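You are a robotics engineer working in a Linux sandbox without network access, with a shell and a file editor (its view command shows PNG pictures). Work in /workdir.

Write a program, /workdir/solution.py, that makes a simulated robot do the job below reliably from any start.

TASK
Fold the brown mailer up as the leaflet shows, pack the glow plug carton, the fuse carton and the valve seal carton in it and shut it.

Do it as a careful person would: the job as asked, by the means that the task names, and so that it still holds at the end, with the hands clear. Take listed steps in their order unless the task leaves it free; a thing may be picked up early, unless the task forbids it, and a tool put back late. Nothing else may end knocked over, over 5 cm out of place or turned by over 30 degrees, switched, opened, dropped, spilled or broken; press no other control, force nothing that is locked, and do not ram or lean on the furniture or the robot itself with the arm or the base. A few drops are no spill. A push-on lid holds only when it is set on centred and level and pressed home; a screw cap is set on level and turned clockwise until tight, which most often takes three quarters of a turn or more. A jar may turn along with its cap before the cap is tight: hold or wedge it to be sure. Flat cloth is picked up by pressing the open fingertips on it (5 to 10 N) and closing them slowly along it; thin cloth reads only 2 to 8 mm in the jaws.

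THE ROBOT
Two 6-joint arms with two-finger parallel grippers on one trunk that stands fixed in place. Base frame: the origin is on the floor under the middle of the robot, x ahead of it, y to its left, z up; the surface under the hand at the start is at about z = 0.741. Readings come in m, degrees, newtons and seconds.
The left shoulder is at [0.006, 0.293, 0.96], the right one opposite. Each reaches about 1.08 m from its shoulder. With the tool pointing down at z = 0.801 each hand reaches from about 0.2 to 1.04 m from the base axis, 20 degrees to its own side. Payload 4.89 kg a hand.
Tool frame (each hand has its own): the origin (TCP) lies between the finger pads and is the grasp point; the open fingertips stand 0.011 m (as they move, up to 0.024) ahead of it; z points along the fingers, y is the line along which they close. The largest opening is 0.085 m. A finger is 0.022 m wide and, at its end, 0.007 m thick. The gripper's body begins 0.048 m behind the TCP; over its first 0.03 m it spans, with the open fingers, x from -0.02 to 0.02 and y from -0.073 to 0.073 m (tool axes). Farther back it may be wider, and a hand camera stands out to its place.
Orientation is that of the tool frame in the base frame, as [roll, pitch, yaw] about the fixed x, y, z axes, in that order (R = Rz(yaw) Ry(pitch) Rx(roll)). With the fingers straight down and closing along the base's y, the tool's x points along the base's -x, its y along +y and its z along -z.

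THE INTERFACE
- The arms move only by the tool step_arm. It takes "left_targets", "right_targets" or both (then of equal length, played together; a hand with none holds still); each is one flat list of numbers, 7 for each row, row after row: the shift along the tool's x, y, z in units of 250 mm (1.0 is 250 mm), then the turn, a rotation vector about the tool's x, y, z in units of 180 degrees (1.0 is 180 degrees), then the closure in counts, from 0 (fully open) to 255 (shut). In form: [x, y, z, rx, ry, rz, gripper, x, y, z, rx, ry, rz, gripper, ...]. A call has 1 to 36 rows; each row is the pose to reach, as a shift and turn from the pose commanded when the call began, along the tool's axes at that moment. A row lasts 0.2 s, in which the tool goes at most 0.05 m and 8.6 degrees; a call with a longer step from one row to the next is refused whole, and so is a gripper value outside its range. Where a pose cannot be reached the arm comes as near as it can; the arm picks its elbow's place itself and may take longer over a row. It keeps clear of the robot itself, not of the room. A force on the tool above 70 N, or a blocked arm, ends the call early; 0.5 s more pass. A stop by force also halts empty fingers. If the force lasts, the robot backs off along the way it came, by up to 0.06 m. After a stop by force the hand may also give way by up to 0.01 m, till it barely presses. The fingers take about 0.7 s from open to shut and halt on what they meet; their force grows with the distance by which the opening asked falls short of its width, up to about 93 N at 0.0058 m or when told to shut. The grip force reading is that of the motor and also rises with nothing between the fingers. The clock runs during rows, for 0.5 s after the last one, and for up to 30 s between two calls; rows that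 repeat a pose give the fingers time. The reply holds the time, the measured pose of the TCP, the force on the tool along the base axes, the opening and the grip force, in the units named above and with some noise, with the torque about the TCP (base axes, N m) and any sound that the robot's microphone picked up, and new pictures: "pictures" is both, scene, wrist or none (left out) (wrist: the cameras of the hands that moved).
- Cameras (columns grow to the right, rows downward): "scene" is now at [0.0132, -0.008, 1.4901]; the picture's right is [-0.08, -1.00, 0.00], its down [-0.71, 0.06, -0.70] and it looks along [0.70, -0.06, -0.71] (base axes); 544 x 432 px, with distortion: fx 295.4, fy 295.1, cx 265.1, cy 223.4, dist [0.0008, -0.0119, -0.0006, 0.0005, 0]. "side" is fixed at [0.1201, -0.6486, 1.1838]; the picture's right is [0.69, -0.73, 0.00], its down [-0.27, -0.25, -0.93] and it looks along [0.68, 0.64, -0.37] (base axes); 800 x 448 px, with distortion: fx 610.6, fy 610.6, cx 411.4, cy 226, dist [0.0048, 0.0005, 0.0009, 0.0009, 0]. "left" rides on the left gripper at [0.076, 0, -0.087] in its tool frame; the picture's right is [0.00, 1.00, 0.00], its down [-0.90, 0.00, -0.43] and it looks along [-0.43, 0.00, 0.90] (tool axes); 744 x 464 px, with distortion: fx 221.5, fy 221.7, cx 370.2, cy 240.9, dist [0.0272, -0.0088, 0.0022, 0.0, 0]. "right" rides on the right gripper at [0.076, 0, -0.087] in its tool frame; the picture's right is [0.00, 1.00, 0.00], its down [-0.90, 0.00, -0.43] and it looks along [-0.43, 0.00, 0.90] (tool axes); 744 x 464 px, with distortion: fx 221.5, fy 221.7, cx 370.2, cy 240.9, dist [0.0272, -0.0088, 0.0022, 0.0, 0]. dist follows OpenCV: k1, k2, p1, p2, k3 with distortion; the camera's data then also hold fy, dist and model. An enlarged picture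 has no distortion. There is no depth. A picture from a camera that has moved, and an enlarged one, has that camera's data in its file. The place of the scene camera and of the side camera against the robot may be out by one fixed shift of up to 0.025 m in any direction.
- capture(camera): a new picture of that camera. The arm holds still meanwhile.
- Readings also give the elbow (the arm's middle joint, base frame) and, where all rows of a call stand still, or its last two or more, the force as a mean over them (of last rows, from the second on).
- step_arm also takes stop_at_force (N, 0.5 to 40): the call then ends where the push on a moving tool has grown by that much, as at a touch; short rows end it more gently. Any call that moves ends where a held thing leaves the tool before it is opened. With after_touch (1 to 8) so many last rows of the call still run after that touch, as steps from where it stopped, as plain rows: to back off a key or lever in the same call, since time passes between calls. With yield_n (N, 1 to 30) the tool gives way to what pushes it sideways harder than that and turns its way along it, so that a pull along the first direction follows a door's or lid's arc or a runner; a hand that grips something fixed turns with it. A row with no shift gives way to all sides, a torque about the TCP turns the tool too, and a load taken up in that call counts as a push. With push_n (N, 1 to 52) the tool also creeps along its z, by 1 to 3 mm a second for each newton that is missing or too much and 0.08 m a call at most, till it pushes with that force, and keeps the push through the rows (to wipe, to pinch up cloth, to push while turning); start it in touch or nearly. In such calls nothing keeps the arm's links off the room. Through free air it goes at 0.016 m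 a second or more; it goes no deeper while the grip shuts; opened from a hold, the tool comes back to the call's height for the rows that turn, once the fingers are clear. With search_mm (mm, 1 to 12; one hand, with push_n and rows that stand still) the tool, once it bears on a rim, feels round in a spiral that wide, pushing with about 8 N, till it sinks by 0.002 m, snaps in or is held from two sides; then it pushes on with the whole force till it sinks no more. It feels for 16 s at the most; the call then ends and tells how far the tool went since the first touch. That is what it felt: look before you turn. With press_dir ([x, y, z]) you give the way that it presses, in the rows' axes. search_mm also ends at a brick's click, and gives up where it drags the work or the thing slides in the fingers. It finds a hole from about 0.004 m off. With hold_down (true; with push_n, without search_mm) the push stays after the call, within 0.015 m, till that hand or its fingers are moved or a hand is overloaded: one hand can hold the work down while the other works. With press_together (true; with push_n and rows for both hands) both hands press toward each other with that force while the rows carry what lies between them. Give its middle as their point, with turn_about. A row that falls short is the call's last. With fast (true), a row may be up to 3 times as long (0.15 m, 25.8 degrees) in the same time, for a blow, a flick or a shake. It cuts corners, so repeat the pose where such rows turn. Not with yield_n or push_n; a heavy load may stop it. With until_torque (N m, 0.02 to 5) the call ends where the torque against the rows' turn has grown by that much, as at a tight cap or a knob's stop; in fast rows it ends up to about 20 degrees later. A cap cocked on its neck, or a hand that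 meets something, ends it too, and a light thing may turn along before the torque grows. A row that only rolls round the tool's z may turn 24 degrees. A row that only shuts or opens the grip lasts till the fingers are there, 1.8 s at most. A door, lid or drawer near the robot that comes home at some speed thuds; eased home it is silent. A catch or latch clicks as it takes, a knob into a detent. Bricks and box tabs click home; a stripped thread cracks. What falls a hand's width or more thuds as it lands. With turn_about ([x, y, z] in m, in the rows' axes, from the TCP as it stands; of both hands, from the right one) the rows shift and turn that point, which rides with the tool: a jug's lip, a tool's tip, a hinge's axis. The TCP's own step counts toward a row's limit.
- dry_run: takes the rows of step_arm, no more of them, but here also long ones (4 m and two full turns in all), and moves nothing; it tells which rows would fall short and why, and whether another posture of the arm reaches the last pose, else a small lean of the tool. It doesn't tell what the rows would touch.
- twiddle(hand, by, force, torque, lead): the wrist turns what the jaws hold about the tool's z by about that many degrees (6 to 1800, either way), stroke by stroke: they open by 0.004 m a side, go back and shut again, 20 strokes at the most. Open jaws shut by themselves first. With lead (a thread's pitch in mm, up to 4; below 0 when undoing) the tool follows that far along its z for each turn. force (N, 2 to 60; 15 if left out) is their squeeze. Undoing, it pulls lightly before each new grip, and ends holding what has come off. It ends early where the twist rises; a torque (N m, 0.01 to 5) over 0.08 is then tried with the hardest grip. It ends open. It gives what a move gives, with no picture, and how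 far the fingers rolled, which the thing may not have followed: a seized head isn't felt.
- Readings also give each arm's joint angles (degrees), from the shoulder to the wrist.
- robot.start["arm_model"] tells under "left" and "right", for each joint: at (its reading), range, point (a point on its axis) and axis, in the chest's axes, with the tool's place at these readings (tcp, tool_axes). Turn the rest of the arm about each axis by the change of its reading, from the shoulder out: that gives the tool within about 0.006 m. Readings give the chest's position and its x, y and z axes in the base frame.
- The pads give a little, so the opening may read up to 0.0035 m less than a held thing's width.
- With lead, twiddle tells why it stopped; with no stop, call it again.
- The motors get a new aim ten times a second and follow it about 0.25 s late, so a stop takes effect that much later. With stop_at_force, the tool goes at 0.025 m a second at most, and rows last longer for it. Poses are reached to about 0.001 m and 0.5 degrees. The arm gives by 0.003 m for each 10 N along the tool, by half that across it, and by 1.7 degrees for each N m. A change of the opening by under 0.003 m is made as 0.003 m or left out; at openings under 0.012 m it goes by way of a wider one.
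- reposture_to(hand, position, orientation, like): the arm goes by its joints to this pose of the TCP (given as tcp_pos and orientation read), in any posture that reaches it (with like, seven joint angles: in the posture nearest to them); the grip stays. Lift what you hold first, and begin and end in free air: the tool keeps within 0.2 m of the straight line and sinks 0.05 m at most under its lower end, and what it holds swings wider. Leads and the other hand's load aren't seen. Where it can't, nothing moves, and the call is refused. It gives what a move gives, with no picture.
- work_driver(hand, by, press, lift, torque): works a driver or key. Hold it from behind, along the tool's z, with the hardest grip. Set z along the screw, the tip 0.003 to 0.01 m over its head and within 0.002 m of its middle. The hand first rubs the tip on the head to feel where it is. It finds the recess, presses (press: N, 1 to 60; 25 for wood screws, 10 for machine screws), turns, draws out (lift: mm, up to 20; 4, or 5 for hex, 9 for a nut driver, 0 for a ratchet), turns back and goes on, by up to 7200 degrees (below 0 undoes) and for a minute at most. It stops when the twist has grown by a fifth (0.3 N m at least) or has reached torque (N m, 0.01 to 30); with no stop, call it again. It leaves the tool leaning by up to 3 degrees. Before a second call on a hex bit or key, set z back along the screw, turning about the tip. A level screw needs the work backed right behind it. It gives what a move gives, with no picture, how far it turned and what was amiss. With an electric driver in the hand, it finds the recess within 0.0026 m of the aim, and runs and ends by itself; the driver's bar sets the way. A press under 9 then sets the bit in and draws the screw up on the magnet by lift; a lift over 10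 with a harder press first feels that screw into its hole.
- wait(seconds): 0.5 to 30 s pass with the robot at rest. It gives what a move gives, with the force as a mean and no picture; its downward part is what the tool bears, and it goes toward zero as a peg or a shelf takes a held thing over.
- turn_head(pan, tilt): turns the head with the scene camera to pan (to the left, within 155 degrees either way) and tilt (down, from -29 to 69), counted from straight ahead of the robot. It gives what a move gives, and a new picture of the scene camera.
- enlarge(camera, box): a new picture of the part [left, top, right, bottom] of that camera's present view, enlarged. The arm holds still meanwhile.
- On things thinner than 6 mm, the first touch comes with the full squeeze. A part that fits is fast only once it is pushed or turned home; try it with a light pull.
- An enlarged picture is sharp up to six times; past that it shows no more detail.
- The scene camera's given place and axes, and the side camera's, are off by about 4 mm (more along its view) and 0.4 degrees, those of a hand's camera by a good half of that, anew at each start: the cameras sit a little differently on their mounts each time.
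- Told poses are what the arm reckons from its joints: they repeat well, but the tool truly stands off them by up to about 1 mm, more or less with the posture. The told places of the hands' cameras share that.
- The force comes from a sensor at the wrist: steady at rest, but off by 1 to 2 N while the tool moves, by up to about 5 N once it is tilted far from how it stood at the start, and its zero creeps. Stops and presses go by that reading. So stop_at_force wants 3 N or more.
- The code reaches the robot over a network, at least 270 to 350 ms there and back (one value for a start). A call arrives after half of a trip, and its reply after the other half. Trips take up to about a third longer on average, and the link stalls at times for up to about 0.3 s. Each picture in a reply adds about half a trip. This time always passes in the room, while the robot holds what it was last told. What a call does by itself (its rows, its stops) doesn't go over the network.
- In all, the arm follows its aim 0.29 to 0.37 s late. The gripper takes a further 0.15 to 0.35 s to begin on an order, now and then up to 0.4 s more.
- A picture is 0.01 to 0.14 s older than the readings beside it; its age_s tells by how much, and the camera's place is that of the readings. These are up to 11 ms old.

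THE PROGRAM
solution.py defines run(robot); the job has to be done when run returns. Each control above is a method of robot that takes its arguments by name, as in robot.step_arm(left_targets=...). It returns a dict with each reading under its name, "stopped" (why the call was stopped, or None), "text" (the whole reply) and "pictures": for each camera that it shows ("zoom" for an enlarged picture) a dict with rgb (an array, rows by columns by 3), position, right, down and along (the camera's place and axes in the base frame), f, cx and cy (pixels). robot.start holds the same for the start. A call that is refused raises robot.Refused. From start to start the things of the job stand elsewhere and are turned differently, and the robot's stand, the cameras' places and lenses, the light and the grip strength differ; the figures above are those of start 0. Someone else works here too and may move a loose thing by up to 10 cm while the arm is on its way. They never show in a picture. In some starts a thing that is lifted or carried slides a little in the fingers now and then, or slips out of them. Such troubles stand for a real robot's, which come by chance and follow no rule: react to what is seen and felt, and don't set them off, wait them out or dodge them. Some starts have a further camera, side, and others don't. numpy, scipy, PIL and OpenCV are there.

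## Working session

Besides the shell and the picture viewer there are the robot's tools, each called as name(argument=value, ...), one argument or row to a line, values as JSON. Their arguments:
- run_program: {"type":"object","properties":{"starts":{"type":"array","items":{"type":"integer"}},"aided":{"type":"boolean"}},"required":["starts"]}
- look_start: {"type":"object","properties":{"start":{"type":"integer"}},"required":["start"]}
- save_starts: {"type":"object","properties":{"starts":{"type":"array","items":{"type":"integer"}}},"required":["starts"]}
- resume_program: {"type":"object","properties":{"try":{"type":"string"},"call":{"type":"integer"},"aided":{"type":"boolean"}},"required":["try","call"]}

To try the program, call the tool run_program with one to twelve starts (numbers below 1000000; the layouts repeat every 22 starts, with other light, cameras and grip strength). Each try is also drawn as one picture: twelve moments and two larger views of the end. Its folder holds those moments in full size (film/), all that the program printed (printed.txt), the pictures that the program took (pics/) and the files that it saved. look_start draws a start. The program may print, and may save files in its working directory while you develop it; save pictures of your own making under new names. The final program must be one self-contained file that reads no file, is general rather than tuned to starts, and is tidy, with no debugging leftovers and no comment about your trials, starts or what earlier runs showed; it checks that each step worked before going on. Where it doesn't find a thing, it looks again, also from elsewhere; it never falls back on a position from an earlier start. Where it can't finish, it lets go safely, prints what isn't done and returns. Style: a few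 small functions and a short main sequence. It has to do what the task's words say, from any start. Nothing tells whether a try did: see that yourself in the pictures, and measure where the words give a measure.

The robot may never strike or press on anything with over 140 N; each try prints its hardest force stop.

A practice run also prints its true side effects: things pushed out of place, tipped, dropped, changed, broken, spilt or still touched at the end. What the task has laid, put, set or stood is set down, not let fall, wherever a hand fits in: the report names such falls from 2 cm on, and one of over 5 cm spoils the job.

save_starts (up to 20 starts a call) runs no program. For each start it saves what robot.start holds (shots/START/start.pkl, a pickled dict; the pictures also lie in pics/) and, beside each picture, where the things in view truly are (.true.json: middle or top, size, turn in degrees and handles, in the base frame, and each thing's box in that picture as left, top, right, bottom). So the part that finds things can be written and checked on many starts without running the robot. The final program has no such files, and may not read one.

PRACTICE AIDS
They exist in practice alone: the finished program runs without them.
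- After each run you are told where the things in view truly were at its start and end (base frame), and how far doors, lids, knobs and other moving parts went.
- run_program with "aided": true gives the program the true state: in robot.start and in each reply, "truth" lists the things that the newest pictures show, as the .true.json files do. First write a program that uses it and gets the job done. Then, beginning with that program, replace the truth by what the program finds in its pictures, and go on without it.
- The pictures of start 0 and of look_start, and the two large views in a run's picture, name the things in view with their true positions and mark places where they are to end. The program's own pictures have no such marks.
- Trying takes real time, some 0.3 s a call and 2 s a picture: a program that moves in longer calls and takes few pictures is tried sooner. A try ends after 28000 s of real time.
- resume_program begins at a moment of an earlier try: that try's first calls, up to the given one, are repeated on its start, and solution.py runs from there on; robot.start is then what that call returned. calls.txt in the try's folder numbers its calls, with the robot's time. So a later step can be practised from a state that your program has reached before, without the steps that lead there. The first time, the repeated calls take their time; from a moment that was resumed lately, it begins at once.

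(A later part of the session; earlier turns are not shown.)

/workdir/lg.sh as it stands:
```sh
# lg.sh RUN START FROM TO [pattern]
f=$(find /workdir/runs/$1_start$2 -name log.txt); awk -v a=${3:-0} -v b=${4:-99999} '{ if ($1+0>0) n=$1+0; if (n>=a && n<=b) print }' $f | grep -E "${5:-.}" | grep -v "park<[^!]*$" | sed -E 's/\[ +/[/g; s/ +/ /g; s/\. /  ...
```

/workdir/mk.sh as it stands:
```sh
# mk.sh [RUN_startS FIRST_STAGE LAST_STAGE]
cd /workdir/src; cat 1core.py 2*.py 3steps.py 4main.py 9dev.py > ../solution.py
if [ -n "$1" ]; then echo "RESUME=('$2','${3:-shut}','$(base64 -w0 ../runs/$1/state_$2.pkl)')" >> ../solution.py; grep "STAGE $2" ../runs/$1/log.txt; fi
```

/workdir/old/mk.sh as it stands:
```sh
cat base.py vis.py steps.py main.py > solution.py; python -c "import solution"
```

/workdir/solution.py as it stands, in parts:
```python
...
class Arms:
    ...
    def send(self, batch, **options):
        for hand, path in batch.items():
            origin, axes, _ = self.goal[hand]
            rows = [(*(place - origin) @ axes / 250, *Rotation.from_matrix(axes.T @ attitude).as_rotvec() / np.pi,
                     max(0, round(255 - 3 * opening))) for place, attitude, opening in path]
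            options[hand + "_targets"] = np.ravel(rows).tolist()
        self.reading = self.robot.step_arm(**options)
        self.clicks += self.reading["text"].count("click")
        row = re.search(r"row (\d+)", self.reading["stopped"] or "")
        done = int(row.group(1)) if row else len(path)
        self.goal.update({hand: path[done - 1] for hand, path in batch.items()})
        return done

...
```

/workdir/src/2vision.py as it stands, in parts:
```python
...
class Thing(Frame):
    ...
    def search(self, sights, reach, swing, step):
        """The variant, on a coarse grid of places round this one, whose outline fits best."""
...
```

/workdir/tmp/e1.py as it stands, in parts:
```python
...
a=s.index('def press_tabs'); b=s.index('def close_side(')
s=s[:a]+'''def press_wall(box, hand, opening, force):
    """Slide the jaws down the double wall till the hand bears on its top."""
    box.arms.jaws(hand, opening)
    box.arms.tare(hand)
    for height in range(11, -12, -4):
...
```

```bash
cd /workdir && sed -n 92,207p solution.py; sed -n 687,760p solution.py; sed -n 894,978p solution.py; ls runs/108_start138904/pics | grep -E "zoom.png|scene.png" | tr '\n' ' '; sed -n 85,153p runs/108_start138904/calls.txt | cut -c1-60 | sed 's/step_arm/a/; s/ s / /' | tr '\n' ';'
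```

```text
# ---------------------------------------------------------------- arms

class Arms:
    """Moves the hands through poses (TCP, attitude, opening) given in the base frame."""

    def __init__(self, robot):
        self.robot, self.reading, self.clicks = robot, robot.start, 0
        self.goal = {hand: (*self.measured(hand), np.clip(self.opening(hand), 0, 85)) for hand in HANDS}
        self.unloaded, self.gripped = dict.fromkeys(HANDS, 0), {}
        self.cameras = {name: Camera(self, name) for name in ("scene", *HANDS)}

    def measured(self, hand):
        attitude = Rotation.from_euler("xyz", self.reading[hand + "_orientation"], degrees=True)
        return 1000 * vec(*self.reading[hand + "_tcp_pos"]), attitude.as_matrix()

    def opening(self, hand):
        return 1000 * self.reading[hand + "_gripper_width"]

    def squeeze(self, hand):
        return self.reading[hand + "_grasp_force"]

    def holds(self, hand):
        """Whether a carton is still in the jaws, which close further once it has slipped out."""
        return hand in self.gripped and (self.opening(hand) > self.gripped[hand] - 0.7 or self.squeeze(hand) > 1.5)

    def tare(self, hand):
        self.unloaded[hand] = self.reading[hand + "_ft_force"][2]

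    def load(self, hand):
        return self.reading[hand + "_ft_force"][2] - self.unloaded[hand]

    def sync(self, hand):
        self.goal[hand] = (*self.measured(hand), self.goal[hand][2])

    def send(self, batch, **options):
        for hand, path in batch.items():
            origin, axes, _ = self.goal[hand]
            rows = [(*(place - origin) @ axes / 250, *Rotation.from_matrix(axes.T @ attitude).as_rotvec() / np.pi,
                     max(0, round(255 - 3 * opening))) for place, attitude, opening in path]
            options[hand + "_targets"] = np.ravel(rows).tolist()
        self.reading = self.robot.step_arm(**options)
        self.clicks += self.reading["text"].count("click")
        row = re.search(r"row (\d+)", self.reading["stopped"] or "")
        done = int(row.group(1)) if row else len(path)
        self.goal.update({hand: path[done - 1] for hand, path in batch.items()})
        return done

    def move(self, ways, step=45, **options):
        """Play the hands' ways together; tells whether a touch (stop_at_force) ended them."""
        paths = {hand: subdivide(self.goal[hand], way, step) for hand, way in ways.items()}
        while any(paths.values()):
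            paths = {hand: subdivide(self.goal[hand], path, 48) for hand, path in paths.items() if path}
            count = min(36, max(map(len, paths.values())))
            done = self.send({hand: (path + path[-1:] * count)[:count] for hand, path in paths.items()}, **options)
            paths = {hand: path[done:] for hand, path in paths.items()}
            stopped = self.reading["stopped"]
            for hand in HANDS:
                if stopped:
                    paths[hand] = [self.goal[hand]] + paths.get(hand, [])
                if stopped or f"{hand} hand out of reach" in self.reading["text"]:
                    self.sync(hand)
            if stopped and "left the tool" not in stopped:
                if "stop_at_force" in options:
                    return True
                raise Unfinished("a hand met something in its way")
        return False

    def jaws(self, hand, opening):
        self.move({hand: [(*self.goal[hand][:2], opening)]})

    def bear(self, force, *hands):
        """Sink or rise until the hands press down with this force."""
        for _ in range(4):
            excess = {hand: self.load(hand) - force for hand in hands}
            ways = {hand: [(self.goal[hand][0] + (0, 0, np.clip(0.3 * extra, -4, 6)), *self.goal[hand][1:])]
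                    for hand, extra in excess.items() if abs(extra) > 1 + 0.15 * force}
            self.move(ways, step=2)


class Frame:
    """A thing's place on the table. Its poses are (fingertips, attitude, opening) in its own axes."""

    def __init__(self, arms, origin, yaw, scale=1):
        self.arms, self.origin, self.yaw, self.scale = arms, vec(*origin), yaw, scale

    def at(self, points):
        return self.origin + self.scale * np.asarray(points) @ turn(UP, -self.yaw)

    def local(self, points):
        return (points - self.origin) @ turn(UP, self.yaw) / self.scale

    def pose(self, tip, attitude, opening=0):
        attitude = turn(UP, self.yaw) @ attitude
        return self.at(tip) - attitude[:, 2] * tip_reach(opening), attitude, opening

    def tip(self, hand):
        place, attitude, opening = self.arms.goal[hand]
        return self.local(place + attitude[:, 2] * tip_reach(opening)), turn(UP, -self.yaw) @ attitude, opening

    def move(self, ways, **options):
        return self.arms.move({hand: [self.pose(*pose) for pose in way] for hand, way in ways.items()}, **options)

    def go(self, hand, *way, **options):
        return self.move({hand: way}, **options)

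    def sweep(self, hand, path, start, end, rows, **options):
        """Follow the poses that a function gives from one value to another."""
        self.go(hand, *map(path, np.linspace(start, end, rows + 1)[1:]), **options)

    def shift(self, hand, by, **options):
        return self.go(hand, offset(self.tip(hand), *by), **options)


def offset(pose, *by):
    return (pose[0] + vec(*by), *pose[1:])

# ---------------------------------------------------------------- holding and moving the mailer

def until(done, step, what, tries=3):
    """Repeat a step until its result is there."""
    for _ in range(tries):
        if done():
            return
        step()
    if not done():
        raise Unfinished(what)


def park(box, *hands):
    """Lift the hands clear, to where their cameras see the mailer."""
    view, ways = Frame(box.arms, (min(box.origin[0], 780), *box.origin[1:]), -90), {}
    for hand in hands:
        pose = view.tip(hand)
        rest = ((SIDE[hand] * 270, -50, 220), aim(15), pose[2])
        ways[hand] = [offset(pose, 0, 0, max(0, 170 - pose[0][2])), rest, rest, rest]
    view.move(ways)
    for hand in hands:
        box.arms.sync(hand)


def press(frame, force, poses, clear=140):
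    """Bring the fingertips down on spots, given as poses, and bear on them."""
    poses = {hand: offset(pose, 0, 0, tip_radius(pose[1])) for hand, pose in poses.items()}
    frame.move({hand: [offset(pose, 0, 0, clear)] + [offset(pose, 0, 0, 12)] * 2
                for hand, pose in poses.items()})
    for hand in poses:
        frame.arms.tare(hand)
    frame.move({hand: [offset(pose, 0, 0, -0.25 * force)] for hand, pose in poses.items()}, step=4)
    frame.arms.bear(force, *poses)


def feel(frame, hand, spot):
    """The height of the surface near a spot, by a light press on it."""
    pose = vec(*spot), aim(15)
    frame.go(hand, offset(pose, 0, 0, 130), *[offset(pose, 0, 0, 22)] * 2)
    frame.arms.tare(hand)
    if not frame.shift(hand, (0, 0, -40), step=2.5, stop_at_force=7):
        raise Unfinished("the mailer is not where it was seen")
    frame.arms.bear(8, hand)
    frame.arms.sync(hand)
    return frame.tip(hand)[0][2] - tip_radius(pose[1])


def release(box, *hands):
    box.move({hand: [offset(box.tip(hand), 0, 0, 30)] for hand in hands}, step=10)
    park(box, *hands)


def hold_rim(box, hand):
    """Bear on a finished side wall from outside, which leaves the opening free."""
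    rim = (SIDE[hand] * 94, 20, 72), aim(58, 0, side=SIDE[hand])
    box.go(hand, offset(rim, SIDE[hand] * 70, 0, 50))
    press(box, 22, {hand: rim}, clear=25)
    box.look()


def let_go(box, *hands):
    """Set down what the hands hold, open them and draw them back along their fingers."""
    arms = box.arms
    for hand in hands:
        if arms.holds(hand):
            box.shift(hand, (0, 0, -box.tip(hand)[0][2]), step=4, stop_at_force=4)
        if arms.gripped.pop(hand, 0) or arms.squeeze(hand) > 1.5:
            arms.jaws(hand, min(85, arms.opening(hand) + 15))
        (_, _, height), attitude, _ = box.tip(hand)
        if height < 200:
            box.shift(hand, -90 * attitude[:, 2], step=5, stop_at_force=30)
    park(box, *hands)


    box.become(min(places, key=distance))
    box.move({hand: [offset(box.tip(hand), *3 * np.sign(notch))] for hand, notch in zip(HANDS, notches)})
    release(box, *HANDS)
    box.look()


def lay_at_edge(box):
    """Lay the blank square to the table's edge with its front wall overhanging."""
    def done():
        u, v, _ = box.table.local(box.origin)
        return abs(u) < 35 and -6 < v - OVERHANG < 5 and abs(box.swing()) < 1.8
    until(done, lambda: drag_blank(box), "the blank is not at the table's edge", tries=14)


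# ---------------------------------------------------------------- front and back walls, ears, side flaps

def rocker(far, near, swing=0):
    """Left hand with one fingertip over the floor and one over the front wall, each at its height."""
    tilt = turn((cos(-135), sin(-135), 0), np.degrees(np.arcsin((near - far) / 86.5)))
    attitude = turn(UP, swing) @ tilt @ aim(50, -135, -135)
    return vec(-72, -35, CARD + tip_radius(attitude) + far) - 43.25 * attitude[:, 1], attitude, 80


def under_lid(angle, v=262, *attitude):
    spot = np.interp(angle, (45, 90), (45, 60)), v
    return behind("back wall", spot, {"back wall": angle}, aim(*attitude or (58, -22)))


def get_under_lid(box):
    """See-saw the blank on the table's edge, put a finger under its far end and pin the floor."""
    edge = box.variant(box.at((0, OVERHANG - box.table.local(box.origin)[1], 0)))
    start = under_lid(max(12.5, box.folds["back wall"] - 12))
    edge.move({"left": [rocker(120, 110), rocker(30, 10), rocker(30, 10)],
               "right": [offset(start, 145, 0, 110), offset(start, 145, 0, 8)]})
    box.arms.tare("left")
    flat = box.folds["back wall"] < 22
    if flat:
        edge.go("left", rocker(11, -13), step=3)
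    box.go("right", offset(start, 15, 0, 0), step=20)
    if flat:
        edge.go("left", rocker(2, -12), step=2)
    edge.go("left", rocker(-5, 3), rocker(-5, 3, 8), rocker(-5, 3, 16), step=4)
    box.go("right", start, step=8)
    edge.go("left", *[rocker(-5, 3, swing) for swing in (24, 32, 40)], rocker(-7, -7, 45), step=4)
    box.arms.bear(30, "left")


def fold_back_wall(box):
    if box.folds["back wall"] < 8:
        lay_at_edge(box)
    get_under_lid(box)
    keys = vec((95, 262, 58, -22, -90), (108, 240, 40, -10, -60), (120, 200, 22, 10, -30),
               (126, 150, 15, 20, -15), (130, 110, 15, 20, -15)).T

    def over(angle):
        return under_lid(angle, *[np.interp(angle, keys[0], key) for key in keys[1:]])

    box.sweep("right", over, max(14, box.folds["back wall"] - 12), 105, 22)
    box.sweep("right", over, 105, 148, 22)
    box.go("right", under_lid(133, 125, 15, 20, -15), under_lid(115, 150, 30, 0, -50),
           under_lid(95, 170, 55, 0), under_lid(62, 175, 60, 15), step=15)
    box.shift("right", (130, 0, 0))
    box.shift("left", (0, 0, 25), step=10)
    box.shift("left", (0, -30, 30))
    park(box, *HANDS)
    box.look({"back wall": 73, "lid": 0})


def fold_front_wall(box):
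    attitude = aim(48, -135, -135)

    def under(angle):
        return behind("front wall", (-50, -108), {"front wall": angle}, attitude)

    box.go("left", ((-50, -147, 110), attitude), ((-50, -147, 20), attitude))
    press(box, 32, {"right": ((45, 26, CARD), aim(6), 60)})
    box.go("left", ((-50, -147, -32), attitude), ((-50, -108, -32), attitude), step=12)
    box.sweep("left", under, -25, 148, 32)
    box.sweep("left", under, 148, 55, 9)
    box.shift("left", (-20, -20, 30))
    park(box, "left")
    release(box, "right")
    box.look({"front wall": 68})


000_scene.png 002_scene.png 015_scene.png 023_zoom.png 028_scene.png 032_scene.png 075_scene.png 086_zoom.png 112_zoom.png 132_zoom.png 135_zoom.png 138_zoom.png 155_scene.png 172_scene.png 85 168.0 a;86 170.0 a;87 171.2 a;88 174.8 a;89 175.2 enlarge;90 175.7 capture;91 176.2 capture;92 180.1 a;93 183.0 a;94 185.5 a;95 187.4 a;96 188.7 a;97 192.4 a;98 200.5 a;99 203.0 a;100 204.7 a;101 205.9 a;102 209.2 a;103 210.6 a;104 211.7 a;105 215.1 a;106 215.4 enlarge;107 215.9 capture;108 216.4 capture;109 217.8 enlarge;110 218.2 capture;111 218.8 capture;112 221.5 enlarge;113 222.0 capture;114 222.6 capture;115 227.2 a;116 230.1 a;117 233.0 a;118 234.4 a;119 235.7 a;120 237.6 a;121 240.0 a;122 244.6 a;123 249.1 a;124 253.3 a;125 255.5 a;126 255.9 capture;127 256.4 capture;128 256.9 capture;129 265.3 a;130 268.2 a;131 270.1 a;132 272.2 a;133 273.6 a;134 275.4 a;135 277.8 a;136 282.5 a;137 284.5 a;138 289.0 a;139 293.2 a;140 295.3 a;141 295.6 capture;142 296.2 capture;143 296.7 capture;144 305.8 a;145 308.7 a;146 311.6 a;147 313.5 a;148 314.9 a;149 316.8 a;150 319.2 a;151 323.7 a;152 328.3 a;153 332.4 a;
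```

View /workdir/runs/108_start138904/film.png

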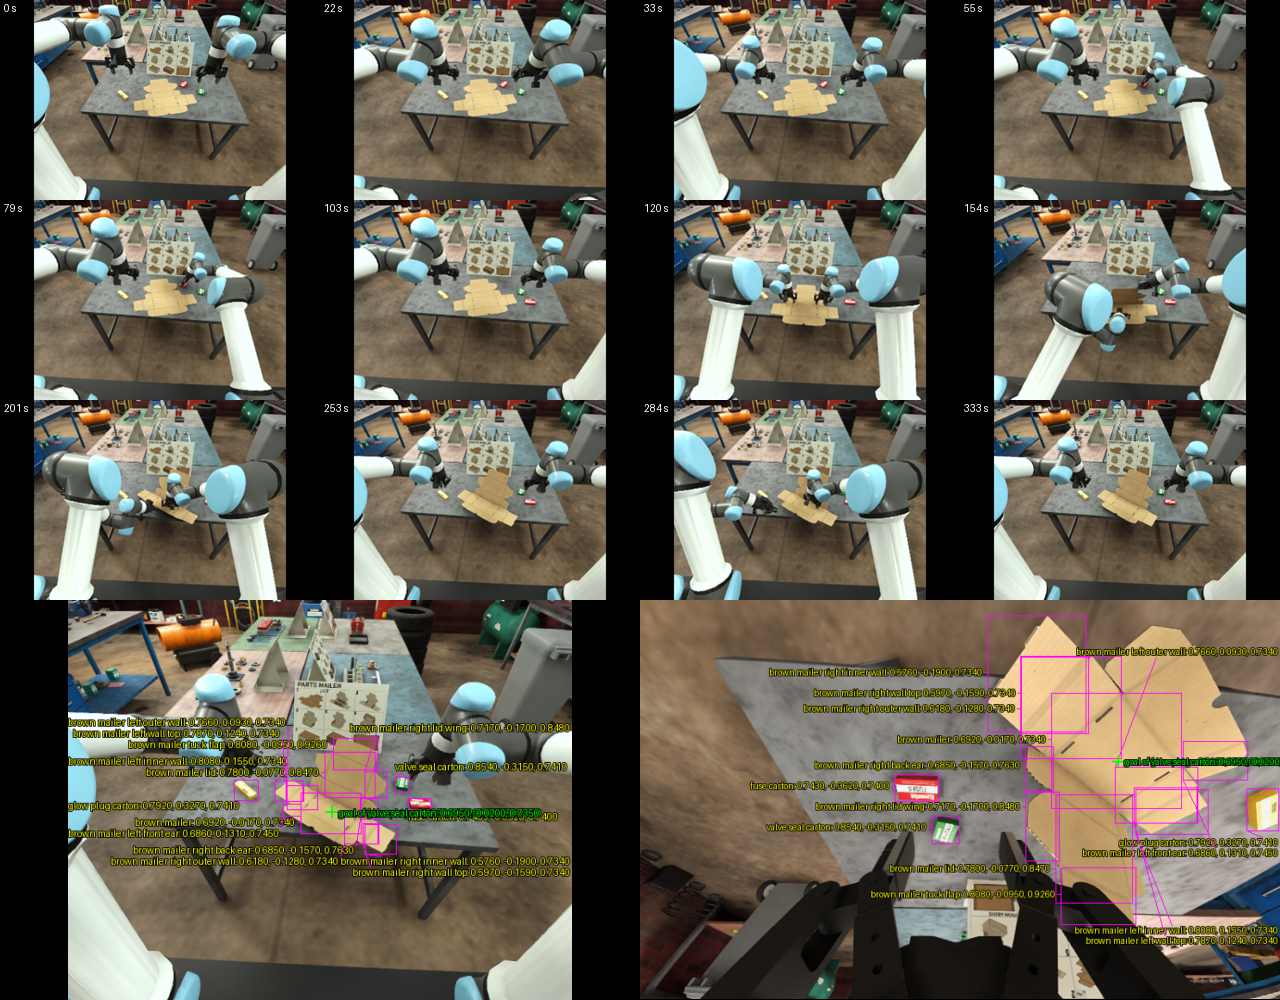

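```bash
cd /workdir && sh mk.sh; sed -n 812,893p old/solution_106.py; sed -n 979,1042p old/solution_106.py; sed -n 761,812p old/solution_106.py
```

```text
# ---------------------------------------------------------------- bringing the blank to the table's edge

OVERHANG = 62
NOTCHES = vec((149, -58.5, 0), (149, 58.5, 0), (88, 226, 0))


def safe_depth(swing):
    """How far in a turned blank must lie: a panel that is wholly off the table catches on its edge."""
    depths = [-(vec(*outline) @ (-sin(swing), cos(swing))).max() for *_, outline in PANELS.values()]
    return max(OVERHANG + min(3 * abs(swing), 60), max(depths) + min(abs(swing), 20))


def route(box):
    """Places of the blank on its way: shifted to the work place, then turned square to the table's edge."""
    start = vec(*box.table.local(box.origin)[:2], box.swing())
    swings = np.linspace(start[2] - np.clip(start[2], -5, 5), 0, int(abs(start[2]) / 4) + 1)
    way = [vec(np.clip(start[0], -20, 20), safe_depth(swing), swing) for swing in swings]
    way[:1] = np.linspace(start, way[0], int(np.linalg.norm(way[0] - start) / 10) + 5)
    return [box.variant(box.table.at((u, v, 0)), start[2] - swing) for u, v, swing in way]


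def in_notch(hand, place, notch, camera, clear=1, height=0):
    """Pose with one finger in a notch of the outline; for no notch, the fingertips pin the floor's middle."""
    if not notch.any():
        attitude = aim(30, -35, side=SIDE[hand])
        return Frame(place.arms, place.origin, -90).pose((0, 0, height + tip_radius(attitude)), attitude)
    inward = place.local(vec(*ARM_BASE[hand], place.origin[2])) - notch
    along, outward = vec(cos(camera), sin(camera), 0), np.sign(notch)
    across, finger = outward * (1 - np.abs(along)), notch + (11 + clear) * outward
    lean = np.clip((np.linalg.norm(inward - 21 * across) - WRIST_REACH - 10) / max(4 * unit(inward) @ along, 1), 0, 20)
    height += 11 * sin(lean) + np.interp(place.table.local(place.at(finger))[1], (5, 15), (4, 2))
    attitude = turn(np.cross(UP, across), 5) @ aim(lean, camera, camera)
    return place.pose(finger - 41 * across + (0, 0, height), attitude, 60)


def stroke(places, notches):
    """How many of the places the fingers in these notches reach, whether both end pushing, and the hands' rolls."""
    best = 0, False, None
    for ahead in (0, 35):
        yaw = places[0].yaw + np.clip(places[-1].yaw - places[0].yaw, -ahead, ahead)
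        cameras = [90 * round((22 * SIDE[hand] - 180 - yaw) / 90) for hand in HANDS]
        for count, (last, place) in enumerate(zip(places[:1] + places, places), 1):
            left, right = map(in_notch, HANDS, (place, place), notches, cameras)
            pushing = ((place.local(last.at(notches)) - notches)[:, 1] * notches[:, 1] > -1).all()
            room = min(spare_reach("left", left) + 20, spare_reach("right", right) + 20,
                       wrist(left, 130)[1] - wrist(right, 130)[1] - 180)
            if room < 0 or not (pushing or notches[:, 1].prod() <= 0):
                break
            best = max(best, (count, pushing, cameras), key=lambda option: option[:2])
    return best


def plan_drag(box):
    """The longest stroke along the route with both hands in notches, or else a turn about a pinned floor."""
    swing = np.clip(box.swing(), -40, 40)
    pairs = [vec(NOTCHES[a] * (-side, 1, 1), NOTCHES[b] * (side, 1, 1))
             for a, b in ((1, 1), (0, 1), (1, 0), (0, 0), (0, 2), (2, 0)) for side in (1, -1)]
    levers = NOTCHES * [(side * np.sign(swing), 1, 1) for side in (1, -1, 1)]
    pivots = [np.outer(share, lever) for lever in levers for share in np.eye(2)]
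    in_place = [box.variant(box.origin, angle) for angle in np.linspace(0, swing, 11)]
    for places, grips in (route(box), pairs), (in_place, pivots):
        count, _, cameras, notches = max(((*stroke(places, grip), grip) for grip in grips), key=lambda x: x[:2])
        if count >= min(7, len(places)):
            return places[:count], notches, cameras
    raise Unfinished("the blank lies where the hands cannot move it")


def drag_blank(box):
    places, notches, cameras = plan_drag(box)

    def ways(*stops):
        return {hand: [in_notch(hand, place, notch, camera, *gaps) for place, *gaps in stops]
                for hand, notch, camera in zip(HANDS, notches, cameras)}

    def distance(place):
        return sum(np.linalg.norm(way[0][0] - box.arms.goal[hand][0]) for hand, way in ways((place, 1)).items())

    box.arms.move(ways((box, 6, 140), (box, 6, 20)))
    box.arms.move(ways((box, 6), (box, 1)), step=5)
    box.arms.move(ways(*[(place, 1) for place in places]), step=20, stop_at_force=30)
def fold_ear(box, hand, end):
    side, name, angles = SIDE[hand], f"{hand} {end} ear", range(0, 151, 30)
    v, leans, towards = {"back": (80, (50, 50, 48, 45, 35, 25), (25, 5, -10, -18, -30, -50)),
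                         "front": (-80, (50, 48, 45, 40, 25, 14), (-25, -10, 0, 10, 25, 60))}[end]

    def against(angle, gap=0):
        attitude = aim(np.interp(angle, angles, leans), np.interp(angle, angles, towards), side=side)
        return behind(name, (side * 137, v), {"front wall": 75, "back wall": 75, name: angle}, attitude, gap)

    start = against(0, 22)
    box.go(hand, offset(start, side * 45, 0, 130), offset(start, side * 45, 0, 10))
    box.go(hand, start, step=20)
    box.sweep(hand, against, -6, 158, 26, step=8)
    box.sweep(hand, against, 158, 60, 8)
    box.shift(hand, (side * 45, 0, 80))


def fold_ears(box, hand):
    def open_ends():
        return [end for end in ("back", "front") if box.folds[f"{hand} {end} ear"] < 68]

    def step():
        for end in open_ends():
            fold_ear(box, hand, end)
        park(box, hand)
        box.look({hand + " back ear": 80, hand + " front ear": 80})
    until(lambda: not open_ends(), step, f"the {hand} ears are not folded in")


def crease_side(box, hand):
    """Lift a side flap by the corner that overhangs the table, so that it stays off the table."""
    side, name = SIDE[hand], hand + " outer wall"
    attitude = aim(50, -39, -70, side)

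    def under(angle):
        return behind(name, (side * 152, -42), {name: angle}, attitude)

    start = ((side * 150, -42, -46), attitude)
    box.go(hand, offset(start, side * 30, -35, 140), offset(start, side * 30, -35, 35))
    box.go(hand, offset(start, side * 20, -22, 8), start, step=12)
    box.sweep(hand, under, -28, 90, 25)
    box.sweep(hand, under, 90, 30, 8)
    box.shift(hand, (side * 35, -36, 20))
    park(box, hand)
    box.look({name: 41})


def prepare_side(box, hand):
    """Fold one side's ears in and raise its flap, while the other hand bears on the floor."""
    holder, side = OTHER[hand], SIDE[hand]
    until(lambda: 2 < box.table.local(box.at((side * 150, 0, 0)))[1] < 18, lambda: shove(box, holder, 10),
          f"the {hand} flap does not overhang the table")
    press(box, 28, {holder: ((-side * 38, 8, CARD), aim(15, 0, 0, -side), 30)})
    fold_ears(box, hand)
    until(lambda: box.folds[hand + " outer wall"] > 33, lambda: crease_side(box, hand), f"the {hand} flap lies flat")
    release(box, holder)
    box.look()


def prepare_sides(box):
    for hand in HANDS:
        prepare_side(box, hand)
    until(lambda: box.table.local(box.origin)[1] > 70, lambda: shove(box, "left", 95), "the mailer overhangs")

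def grip_wall(box, hand, lift=0):
    """Take hold of a finished side wall; lifted a little, the mailer does not judder on the table."""
    side, attitude = SIDE[hand], aim(24)
    box.go(hand, ((side * 190, -60, 150), attitude, 30), ((side * 95, -60, 125), attitude, 30),
           ((side * 95, -40, 88), attitude, 30))
    box.go(hand, ((side * 95, -20, 45), attitude, 30), step=15)
    box.go(hand, ((side * 95, -20, 42), attitude, 2), step=0.6)
    if not 6 < box.arms.opening(hand) < 14:
        raise Unfinished(f"the {hand} wall is not in the jaws")
    box.shift(hand, (0, 0, lift), step=2)
    box.look()


def drop_wall(box, hand):
    box.arms.jaws(hand, 30)
    box.shift(hand, (0, -22, 50), step=20)
    box.shift(hand, (SIDE[hand] * 40, -40, 30))
    park(box, hand)
    box.look()


def slide(box, hand, origin, yaw):
    """Move the mailer with the hand that holds it, lifted a little so that it neither catches nor judders."""
    pose = box.tip(hand)
    box.go(hand, offset(pose, 0, 0, 4), step=2)
    box.origin, box.yaw = origin, yaw
    box.go(hand, offset(pose, 0, 0, 4), offset(pose, 0, 0, 3), pose, step=10)


def move_mailer(box, hand, origin, yaw):
    grip_wall(box, hand)
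    slide(box, hand, origin, yaw)
    drop_wall(box, hand)


def shove(box, hand, depth):
    """Slide the mailer by its front wall till the floor's middle is so far from the table's edge."""
    def pinch(angle, opening, out=0):
        spot = on_panel("front wall", (0, -95 - out, CARD / 2), {"front wall": angle})
        return spot, aim(90 - angle, -90, 0, SIDE[hand]), opening

    rest = box.folds["front wall"]
    held = max(rest + 3, 68)
    box.go(hand, pinch(rest, 40, 150), pinch(rest, 40, 50))
    box.go(hand, pinch(rest, 40), step=15)
    box.go(hand, pinch(held, 20), *[pinch(held, 1)] * 5)
    slide(box, hand, box.table.at((box.table.local(box.origin)[0], depth, 0)), box.table.yaw)
    box.go(hand, pinch(held, 1), *[pinch(held, 8)] * 4, *[pinch(rest, 40)] * 3)
    box.go(hand, pinch(rest, 40, 50), step=15)
    park(box, hand)
    box.look()
```

run_program(
  starts=[138904],
  aided=true,
)

```text
start 138904: the program ran to its end; ended at 1025 s after 523 calls; force stops 0; side effects: none; picture: runs/109_start138904/film.png
truly, at the start (base frame, m): brown mailer middle [0.732, -0.018, 0.734], turned -78.0 degrees; glow plug carton middle [0.792, 0.327, 0.741], turned 47.0 degrees; brown mailer inside top [0.736, -0.017, 0.735], turned -78.0 degrees; fuse carton middle [0.952, -0.18, 0.74], turned -32.0 degrees; valve seal carton middle [0.854, -0.315, 0.741], turned 163.0 degrees; brown mailer right front ear middle [0.67, -0.154, 0.734], turned to -0.0 degrees (shut 90.0, open 0.0); brown mailer left inner wall middle [0.687, 0.185, 0.734], turned to 0.0 degrees (shut 90.0, open 0.0); brown mailer left wall top middle [0.695, 0.149, 0.734], turned to 0.0 degrees (shut 90.0, open 0.0); brown mailer right wall top middle [0.769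, -0.185, 0.734], turned to 0.0 degrees (shut 90.0, open 0.0); brown mailer right inner wall middle [0.777, -0.221, 0.734], turned to 0.0 degrees (shut 90.0, open 0.0); brown mailer right outer wall middle [0.761, -0.148, 0.734], turned to -0.0 degrees (shut 90.0, open 0.0); brown mailer left outer wall middle [0.704, 0.112, 0.734], turned to -0.0 degrees (shut 90.0, open 0.0); brown mailer left front ear middle [0.619, 0.08, 0.734], turned to -0.0 degrees (shut 90.0, open 0.0); brown mailer front wall middle [0.643, -0.037, 0.734], turned to 0.0 degrees (shut 90.0, open 0.0); brown mailer left back ear middle [0.794, 0.119, 0.734], turned to 0.0 degrees (shut 90.0, open 0.0); brown mailer right back ear middle [0.845, -0.116, 0.734], turned to 0.0 degrees (shut 90.0, open 0.0)
truly, at the end (base frame, m): brown mailer middle [0.691, 0.166, 0.734], turned -90.0 degrees; glow plug carton middle [0.729, 0.181, 0.744], turned -90.0 degrees; brown mailer inside top [0.695, 0.166, 0.735], turned -90.0 degrees; fuse carton middle [0.689, 0.129, 0.743], turned -90.0 degrees; valve seal carton middle [0.684, 0.211, 0.744], turned 180.0 degrees; brown mailer left wall top middle [0.692, 0.261, 0.803], turned to 91.0 degrees (shut 90.0, open 0.0); brown mailer right wall top middle [0.69, 0.07, 0.803], turned to 90.5 degrees (shut 90.0, open 0.0); brown mailer left front ear middle [0.66, 0.261, 0.767], turned to 89.5 degrees (shut 90.0, open 0.0); brown mailer right front ear middle [0.658, 0.071, 0.767], turned to 89.5 degrees (shut 90.0, open 0.0); brown mailer left outer wall middle [0.692, 0.264, 0.769], turned to 89.6 degrees (shut 90.0, open 0.0); brown mailer right outer wall middle [0.69, 0.067, 0.769], turned to 89.6 degrees (shut 90.0, open 0.0); brown mailer left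 inner wall middle [0.692, 0.257, 0.769], turned to 88.4 degrees (shut 90.0, open 0.0); brown mailer left lid wing middle [0.693, 0.249, 0.775], turned to 97.2 degrees (shut 90.0, open 0.0); brown mailer right inner wall middle [0.69, 0.074, 0.769], turned to 88.9 degrees (shut 90.0, open 0.0); brown mailer right lid wing middle [0.692, 0.082, 0.775], turned to 97.2 degrees (shut 90.0, open 0.0); brown mailer left back ear middle [0.722, 0.26, 0.767], turned to 89.5 degrees (shut 90.0, open 0.0)
truly, parts that move: brown mailer right front ear turns from 90 (shut) to 0 (open) degrees: -0 at the start, -0 to 147.5 on the way, 89.5 at the end; brown mailer left inner wall turns from 90 (shut) to 0 (open) degrees: 0 at the start, 0 to 109.5 on the way, 88.4 at the end; brown mailer left wall top turns from 90 (shut) to 0 (open) degrees: 0 at the start, 0 to 94.5 on the way, 91 at the end; brown mailer right wall top turns from 90 (shut) to 0 (open) degrees: 0 at the start, 0 to 94.1 on the way, 90.5 at the end; brown mailer right inner wall turns from 90 (shut) to 0 (open) degrees: 0 at the start, 0 to 111.9 on the way, 88.9 at the end; brown mailer right outer wall turns from 90 (shut) to 0 (open) degrees: -0 at the start, -0 to 90.4 on the way, 89.6 at the end; brown mailer left outer wall turns from 90 (shut) to 0 (open) degrees: -0 at the start, -0 to 90.4 on the way, 89.6 at the end; brown mailer left front ear turns from 90 (shut) to 0 (open) degrees: -0 at the start, -0 to 146.8 on the way, 89.5 at the end
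shut 523 [1.2 3.7 0.9] tf=84
```

```bash
cd /workdir && sh lg.sh 109 138904 70 125 "front_wall|look|err" 200 | head -30; python3 - <<'E'
import cv2,numpy as np,glob
d='/workdir/runs/108_start138904/pics/'
ims=[]
for n in ['086_zoom','112_zoom','132_zoom']:
    p=cv2.imread(d+n+'.png'); ims.append(cv2.resize(p,(500,400)))
cv2.imwrite('/workdir/tmp/a.png',np.hstack(ims))
E
sed -n 1,45p src/9dev.py | cut -c1-260
```

```text
88 LOOK fold_back_wall<raise_walls q0.61 moved [-4 4.2] 3.5 err [-0.1 0.1 -0.1] bw=72/73 l=3/2 lbe=0/-8
89 174s fold_front_wall<raise_walls | l [-50.3 -147.5 19.4] F[0 -2 -1]
90 177s press<fold_front_wall | r [46 26.4 14.4] F[0 0 0] w59.7 g0.0
91 179s press<fold_front_wall | r [44.8 26.6 3.4] F[1 -5 17] w61.6 g6.0
94 185s fold_front_wall<raise_walls | l [-52.5 -111.8 -29.8] F[-6 -14 2] | r [46.7 30.8 2.4] F[4 4 27] w62.3 g10.2
95 193s fold_front_wall<raise_walls | l [-50.8 -18.2 36 ] F[0 -6 1] | r [45.1 28.8 -4.7] F[-1 3 11] w63.3 g5.6
96 195s fold_front_wall<raise_walls | l [-50.5 -98 35.3] F[0 -1 0] | r [45.1 28.6 -4.8] F[-1 2 11] w63.6 g5.0
97 196s fold_front_wall<raise_walls | l [-70 -118.4 65.6] F[0 -2 -1] | r [45.1 28.5 -5 ] F[0 2 11] w63.3 g3.8
99 201s release<fold_front_wall | r [45.2 26.7 17.3] F[-1 0 0] w59.3 g0.2 !! STOP stopped in row 3 (right hand): the held thing left the tool; the commanded pose is now the measured one
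100 202s release<fold_front_wall | l [-271.3 -46.2 220.6] F[0 -1 0] | r [45.1 25.8 19.1] F[0 0 0] w58.7 g0.0
104 LOOK fold_front_wall<raise_walls q0.66 moved [-1.4 12.7] -6.7 err [0.3 -0.2 -0.1] fw=62/62 rbe=0/-8
115 LOOK shove<prepare_side q0.52 moved [-0.7 1.2] -0.2 err [0.1 0.2 -0.2] l=-1/-0 lbe=0/-8


# ---------------------------------------------------------------- development only
import pickle, sys, time, traceback
np.set_printoptions(precision=1, suppress=True, linewidth=220)
DEV=dict(call=0,replies=[],worst=np.zeros(3),notes=[])
def short(n): return ''.join(w[0] for w in n.split())
def log(*a):
    with open('log.txt','a') as f: print(*a,file=f)
def where():
    f=sys._getframe(1); out=[]
    while f and f.f_code.co_name not in('run','job'):
        if f.f_code.co_name not in('send','dev_send','move','go','shift','sweep','until','<lambda>','step','shots','jaws','look','dev_follow','dev_find','dev_measure','found','look_round','f'): out.append(f.f_code.co_name)
        f=f.f_back
    return '<'.join(out[:2])
class Counted:
    def __init__(s,robot): s.r=robot; s.start=robot.start; s.Refused=robot.Refused
    def __getattr__(s,n):
        def f(**k):
            r=getattr(s.r,n)(**k); DEV['call']+=1; r['call']=DEV['call']
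            if n=='step_arm': DEV['replies']=[]
            elif r.get('pictures'): DEV['replies'].append(r)
            return r
        return f
plain_send=Arms.send
def dev_send(s,batch,**o):
    n=plain_send(s,batch,**o); r=s.reading; B=DEV.get('box'); t=f"{DEV['call']} {r['clock']:.0f}s {where()}"
    for h in HANDS:
        F=vec(*r[h+'_ft_force'])
        if B is not None and (h in batch or np.abs(F).max()>7):
            p,R=s.measured(h); w=s.opening(h)
            t+=f" | {h[0]} {B.local(p+R[:,2]*tip_reach(w))} F{(F@turn(UP,B.yaw)).round().astype(int)}"+(f' w{w:.1f} g{s.squeeze(h):.1f}' if w>0.5 else '')
    odd=[l[:170] for l in r['text'].split('\n') if not l.startswith(('clock','left_','right_','chest','head','stops so')) and not any(k in l for k in('joints allow','as much as was asked'))]
    if r['stopped']: odd=[l for l in odd if r['stopped'][:30] not in l]+['STOP '+r['stopped'].replace('as much as was asked','ASKED')[:150]]
    log(t,*(['!!']+odd if odd else [])); return n
Arms.send=dev_send
def truth(): return {t['name']:t for r in DEV['replies'][-3:] for t in r.get('truth') or []}
def shots(kind,thing,free=()):
    pics=[{**{k:v for k,v in c.items() if k!='rgb'},'name':n,'png':cv2.imencode('.png',c['rgb'])[1]} for r in DEV['replies'][-3:] for n,c in r['pictures'].items()]
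    with open('shots.pkl','ab') as f:
        pickle.dump(dict(kind=kind,call=DEV['call'],where=where(),free=free,truth=truth(),pics=pics,cams={n:(c.cast,c.error) for n,c in thing.arms.cameras.items()},
            prior={k:v for k,v in vars(thing).items() if k not in('arms','cartons','table')}),f)
def true_pose(T):
    m=T['brown mailer']; a=np.radians(m['yaw']); c=vec(*m['centre']); ang=[]
    for n,t in T.items():
```

View /workdir/tmp/a.png

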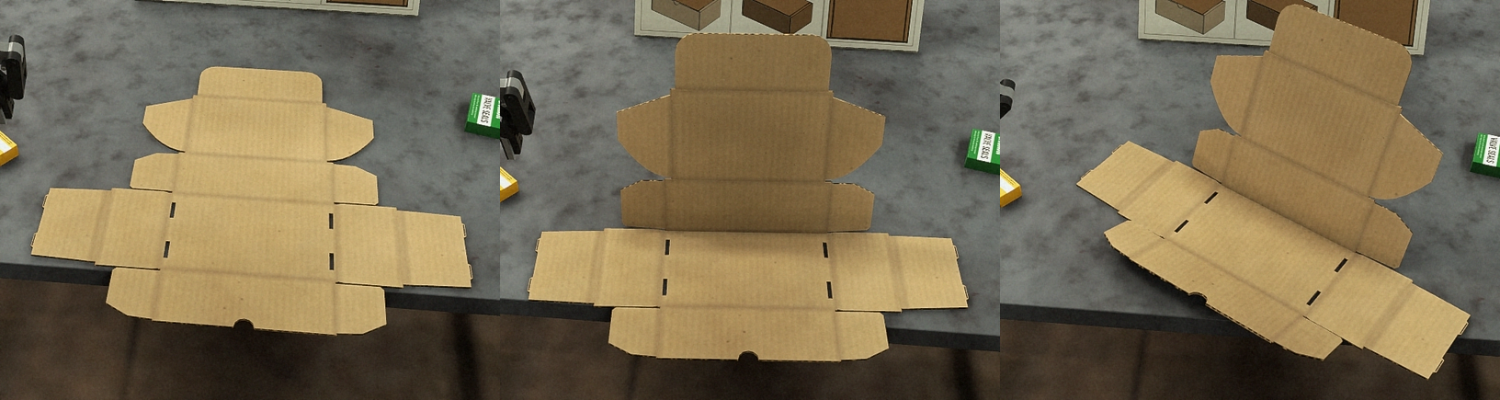

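```bash
cd /workdir && python3 - <<'E'
import glob,re
for f in sorted(glob.glob('runs/098_*/**/log.txt',recursive=True)+glob.glob('runs/104_*/**/log.txt',recursive=True)+glob.glob('runs/109_*/**/log.txt',recursive=True)):
    L=open(f).read().split('\n')
    g=max(float(x) for l in L for x in re.findall(r' g([\d.]+)',l))
    fw=[l for l in L if 's fold_front_wall<' in l and '| r' in l][:2]
    out=[]
    for l in fw:
        m=re.findall(r'\| (\w) \[([^\]]*)\] F\[([^\]]*)\]( w[\d.]+ g[\d.]+)?',l)
        out.append(f"lF{','.join(m[0][2].split())} rz{m[1][1].split()[2]} F{','.join(m[1][2].split())}{m[1][3]}")
    mv=[re.search(r'moved (.*) err',l).group(1) for l in L if 'LOOK fold_front_wall' in l or 'LOOK fold_back_wall' in l]
    print(f[14:20],f'g{g:.0f}',' | '.join(out),re.sub(' +',' ',' '.join(mv)))
E
```

```text
300010 g18 lF-7,-15,8 rz2.8 F4,3,24 w65.5 g9.5 | lF2,-2,7 rz2.7 F5,3,24 w65.5 g8.9 [-2. 3.] 5.2 [1.2 7.5] -4.3
300011 g44 lF-5,-17,5 rz3.1 F2,1,27 w62.4 g9.2 | lF1,0,5 rz3.1 F3,3,26 w62.4 g10.1 [-5.4 5.7] 4.4 [0.8 6.6] -3.1
300012 g65 lF-5,-11,4 rz3.1 F2,3,26 w61.6 g8.7 | lF1,-3,5 rz3. F3,4,26 w61.6 g8.8 [-0.6 3.5] 5.4 [1.2 4.7] -3.1
300013 g76 lF-5,-15,5 rz3.5 F4,2,26 w61.6 g9.5 | lF3,-4,5 rz3.3 F3,3,26 w61.6 g9.3 [-1.4 2.8] 5.9 [0.9 6.2] -3.6
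300014 g28 lF-6,-13,7 rz3.4 F3,3,25 w63.7 g9.5 | lF2,-1,6 rz3.2 F4,5,26 w63.7 g8.9 [-0. 1.2] 5.9 [0.9 6.5] -3.4
300015 g88 lF-7,-20,4 rz3.1 F4,0,27 w61.2 g9.9 | lF-2,-3,5 rz3. F4,2,27 w61.2 g9.6 [-4. 4.5] 4.5 [0.7 7.2] -3.4
300016 g35 lF-8,-8,1 rz3.1 F3,5,25 w62.9 g9.0 | lF-1,-1,4 rz2.9 F3,4,25 w62.9 g9.4 [-1.2 1.4] 6.1 [-0.7 5.7] -3.6
300017 g82 lF-7,-14,3 rz3.6 F3,5,26 w61.2 g9.3 | lF-2,-5,4 rz3.5 F3,6,27 w61.6 g8.7 [1. 1.8] 5.2 [-0.3 5.3] -3.2
300018 g86 lF-4,-13,4 rz3.3 F4,5,27 w58.8 g9.3 | lF5,-1,4 rz3.1 F4,6,27 w58.8 g8.5 [-1.3 2.8] 5.3 [0.2 7.1] -4.0
300019 g37 lF-3,-11,2 rz3.4 F4,3,26 w62.7 g9.0 | lF4,-1,3 rz3.2 F4,4,27 w62.7 g9.6 [-2. 2.2] 4.9 [0.6 6.3] -3.7
300020 g85 lF-8,-19,5 rz3.4 F3,1,27 w61.2 g8.9 | lF0,-2,5 rz3.3 F4,3,27 w61.2 g9.1 [-4.8 5.5] 4.2 [0.4 7.2] -3.2
300021 g59 lF-7,-15,4 rz3.6 F4,3,26 w61.7 g8.5 | lF0,-3,6 rz3.5 F5,5,26 w61.7 g9.2 [0.8 2.5] 5.9 [0.4 5.4] -3.5
300010 g22 lF-7,-15,8 rz2.6 F4,2,25 w65.5 g9.6 | lF1,-2,7 rz2.4 F5,4,25 w65.5 g9.5 [-1.3 2.5] 5.3 [0.9 8. ] -4.3
300022 g96 lF-5,-13,2 rz3. F1,3,25 w60.8 g8.2 | lF1,-4,2 rz2.9 F2,5,25 w60.8 g9.1 [-1.6 2.7] 6.1 [0.3 4.8] -2.8
300023 g44 lF-5,-9,3 rz4.6 F3,6,26 w61.7 g9.9 | lF-1,-3,6 rz4.5 F2,3,27 w61.7 g9.5 [2.5 3.3] 6.6 [-1.4 4.3] -3.3
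300024 g37 lF-7,-25,5 rz1.9 F0,1,23 w63.2 g10.0 | lF0,-48,0 rz3.7 F1,-3,27 w61.6 g9.5 [-5.6 6.7] 4.7 [-3.1 32.2] -16.8 [ 0. -0.] 0.0 [-0.4 -0.1] -0.1
300025 g88 lF-7,-19,5 rz3.4 F6,1,30 w59.6 g11.2 | lF3,-3,6 rz2.8 F7,3,29 w59.6 g11.5 [-3.8 2.5] 5.0 [-0.1 6.9] -3.2
300026 g40 lF-5,-11,4 rz3.4 F5,6,26 w62.5 g10.6 | lF3,-1,5 rz3.2 F3,5,27 w61.9 g9.7 [0.1 2.3] 6.5 [-0.5 5.2] -3.3
300027 g60 lF-4,-11,4 rz3.5 F5,5,25 w61.6 g9.7 | lF3,-4,4 rz3.6 F3,4,25 w61.6 g8.8 [1.2 3.5] 6.1 [-1.1 6.8] -4.4
300028 g49 lF-5,-12,6 rz3.5 F3,4,25 w62.1 g7.6 | lF2,-2,7 rz3.4 F3,5,25 w62.1 g7.7 [0. 2.1] 4.9 [1.4 7.6] -4.4
300029 g48 lF-6,-12,5 rz3.4 F3,4,27 w61.6 g9.1 | lF2,-1,4 rz3.2 F3,5,26 w61.6 g9.4 [-3.6 3.2] 5.2 [0.9 5.9] -3.9
300030 g44 lF-4,-8,4 rz3.3 F4,4,24 w62.4 g9.1 | lF2,-1,4 rz3.2 F3,3,25 w62.4 g9.2 [-1.1 2.1] 6.1 [-0.5 5.8] -3.8
300031 g25 lF-6,-15,6 rz2.6 F3,-1,25 w64.8 g11.3 | lF2,0,7 rz2.2 F4,2,25 w64.8 g10.7 [-1.4 2.2] 5.4 [1.6 7.8] -3.1
300032 g65 lF-5,-12,2 rz3.2 F3,3,27 w61.6 g9.2 | lF1,-3,2 rz3. F4,4,27 w61.6 g9.9 [-2. 3.3] 4.5 [0.7 6.6] -4.1
138904 g39 lF-6,-14,2 rz2.4 F4,4,27 w62.3 g10.2 | lF0,-6,1 rz-4.7 F-1,3,11 w63.3 g5.6 [-4. 4.2] 3.5 [-1.4 12.7] -6.7
```

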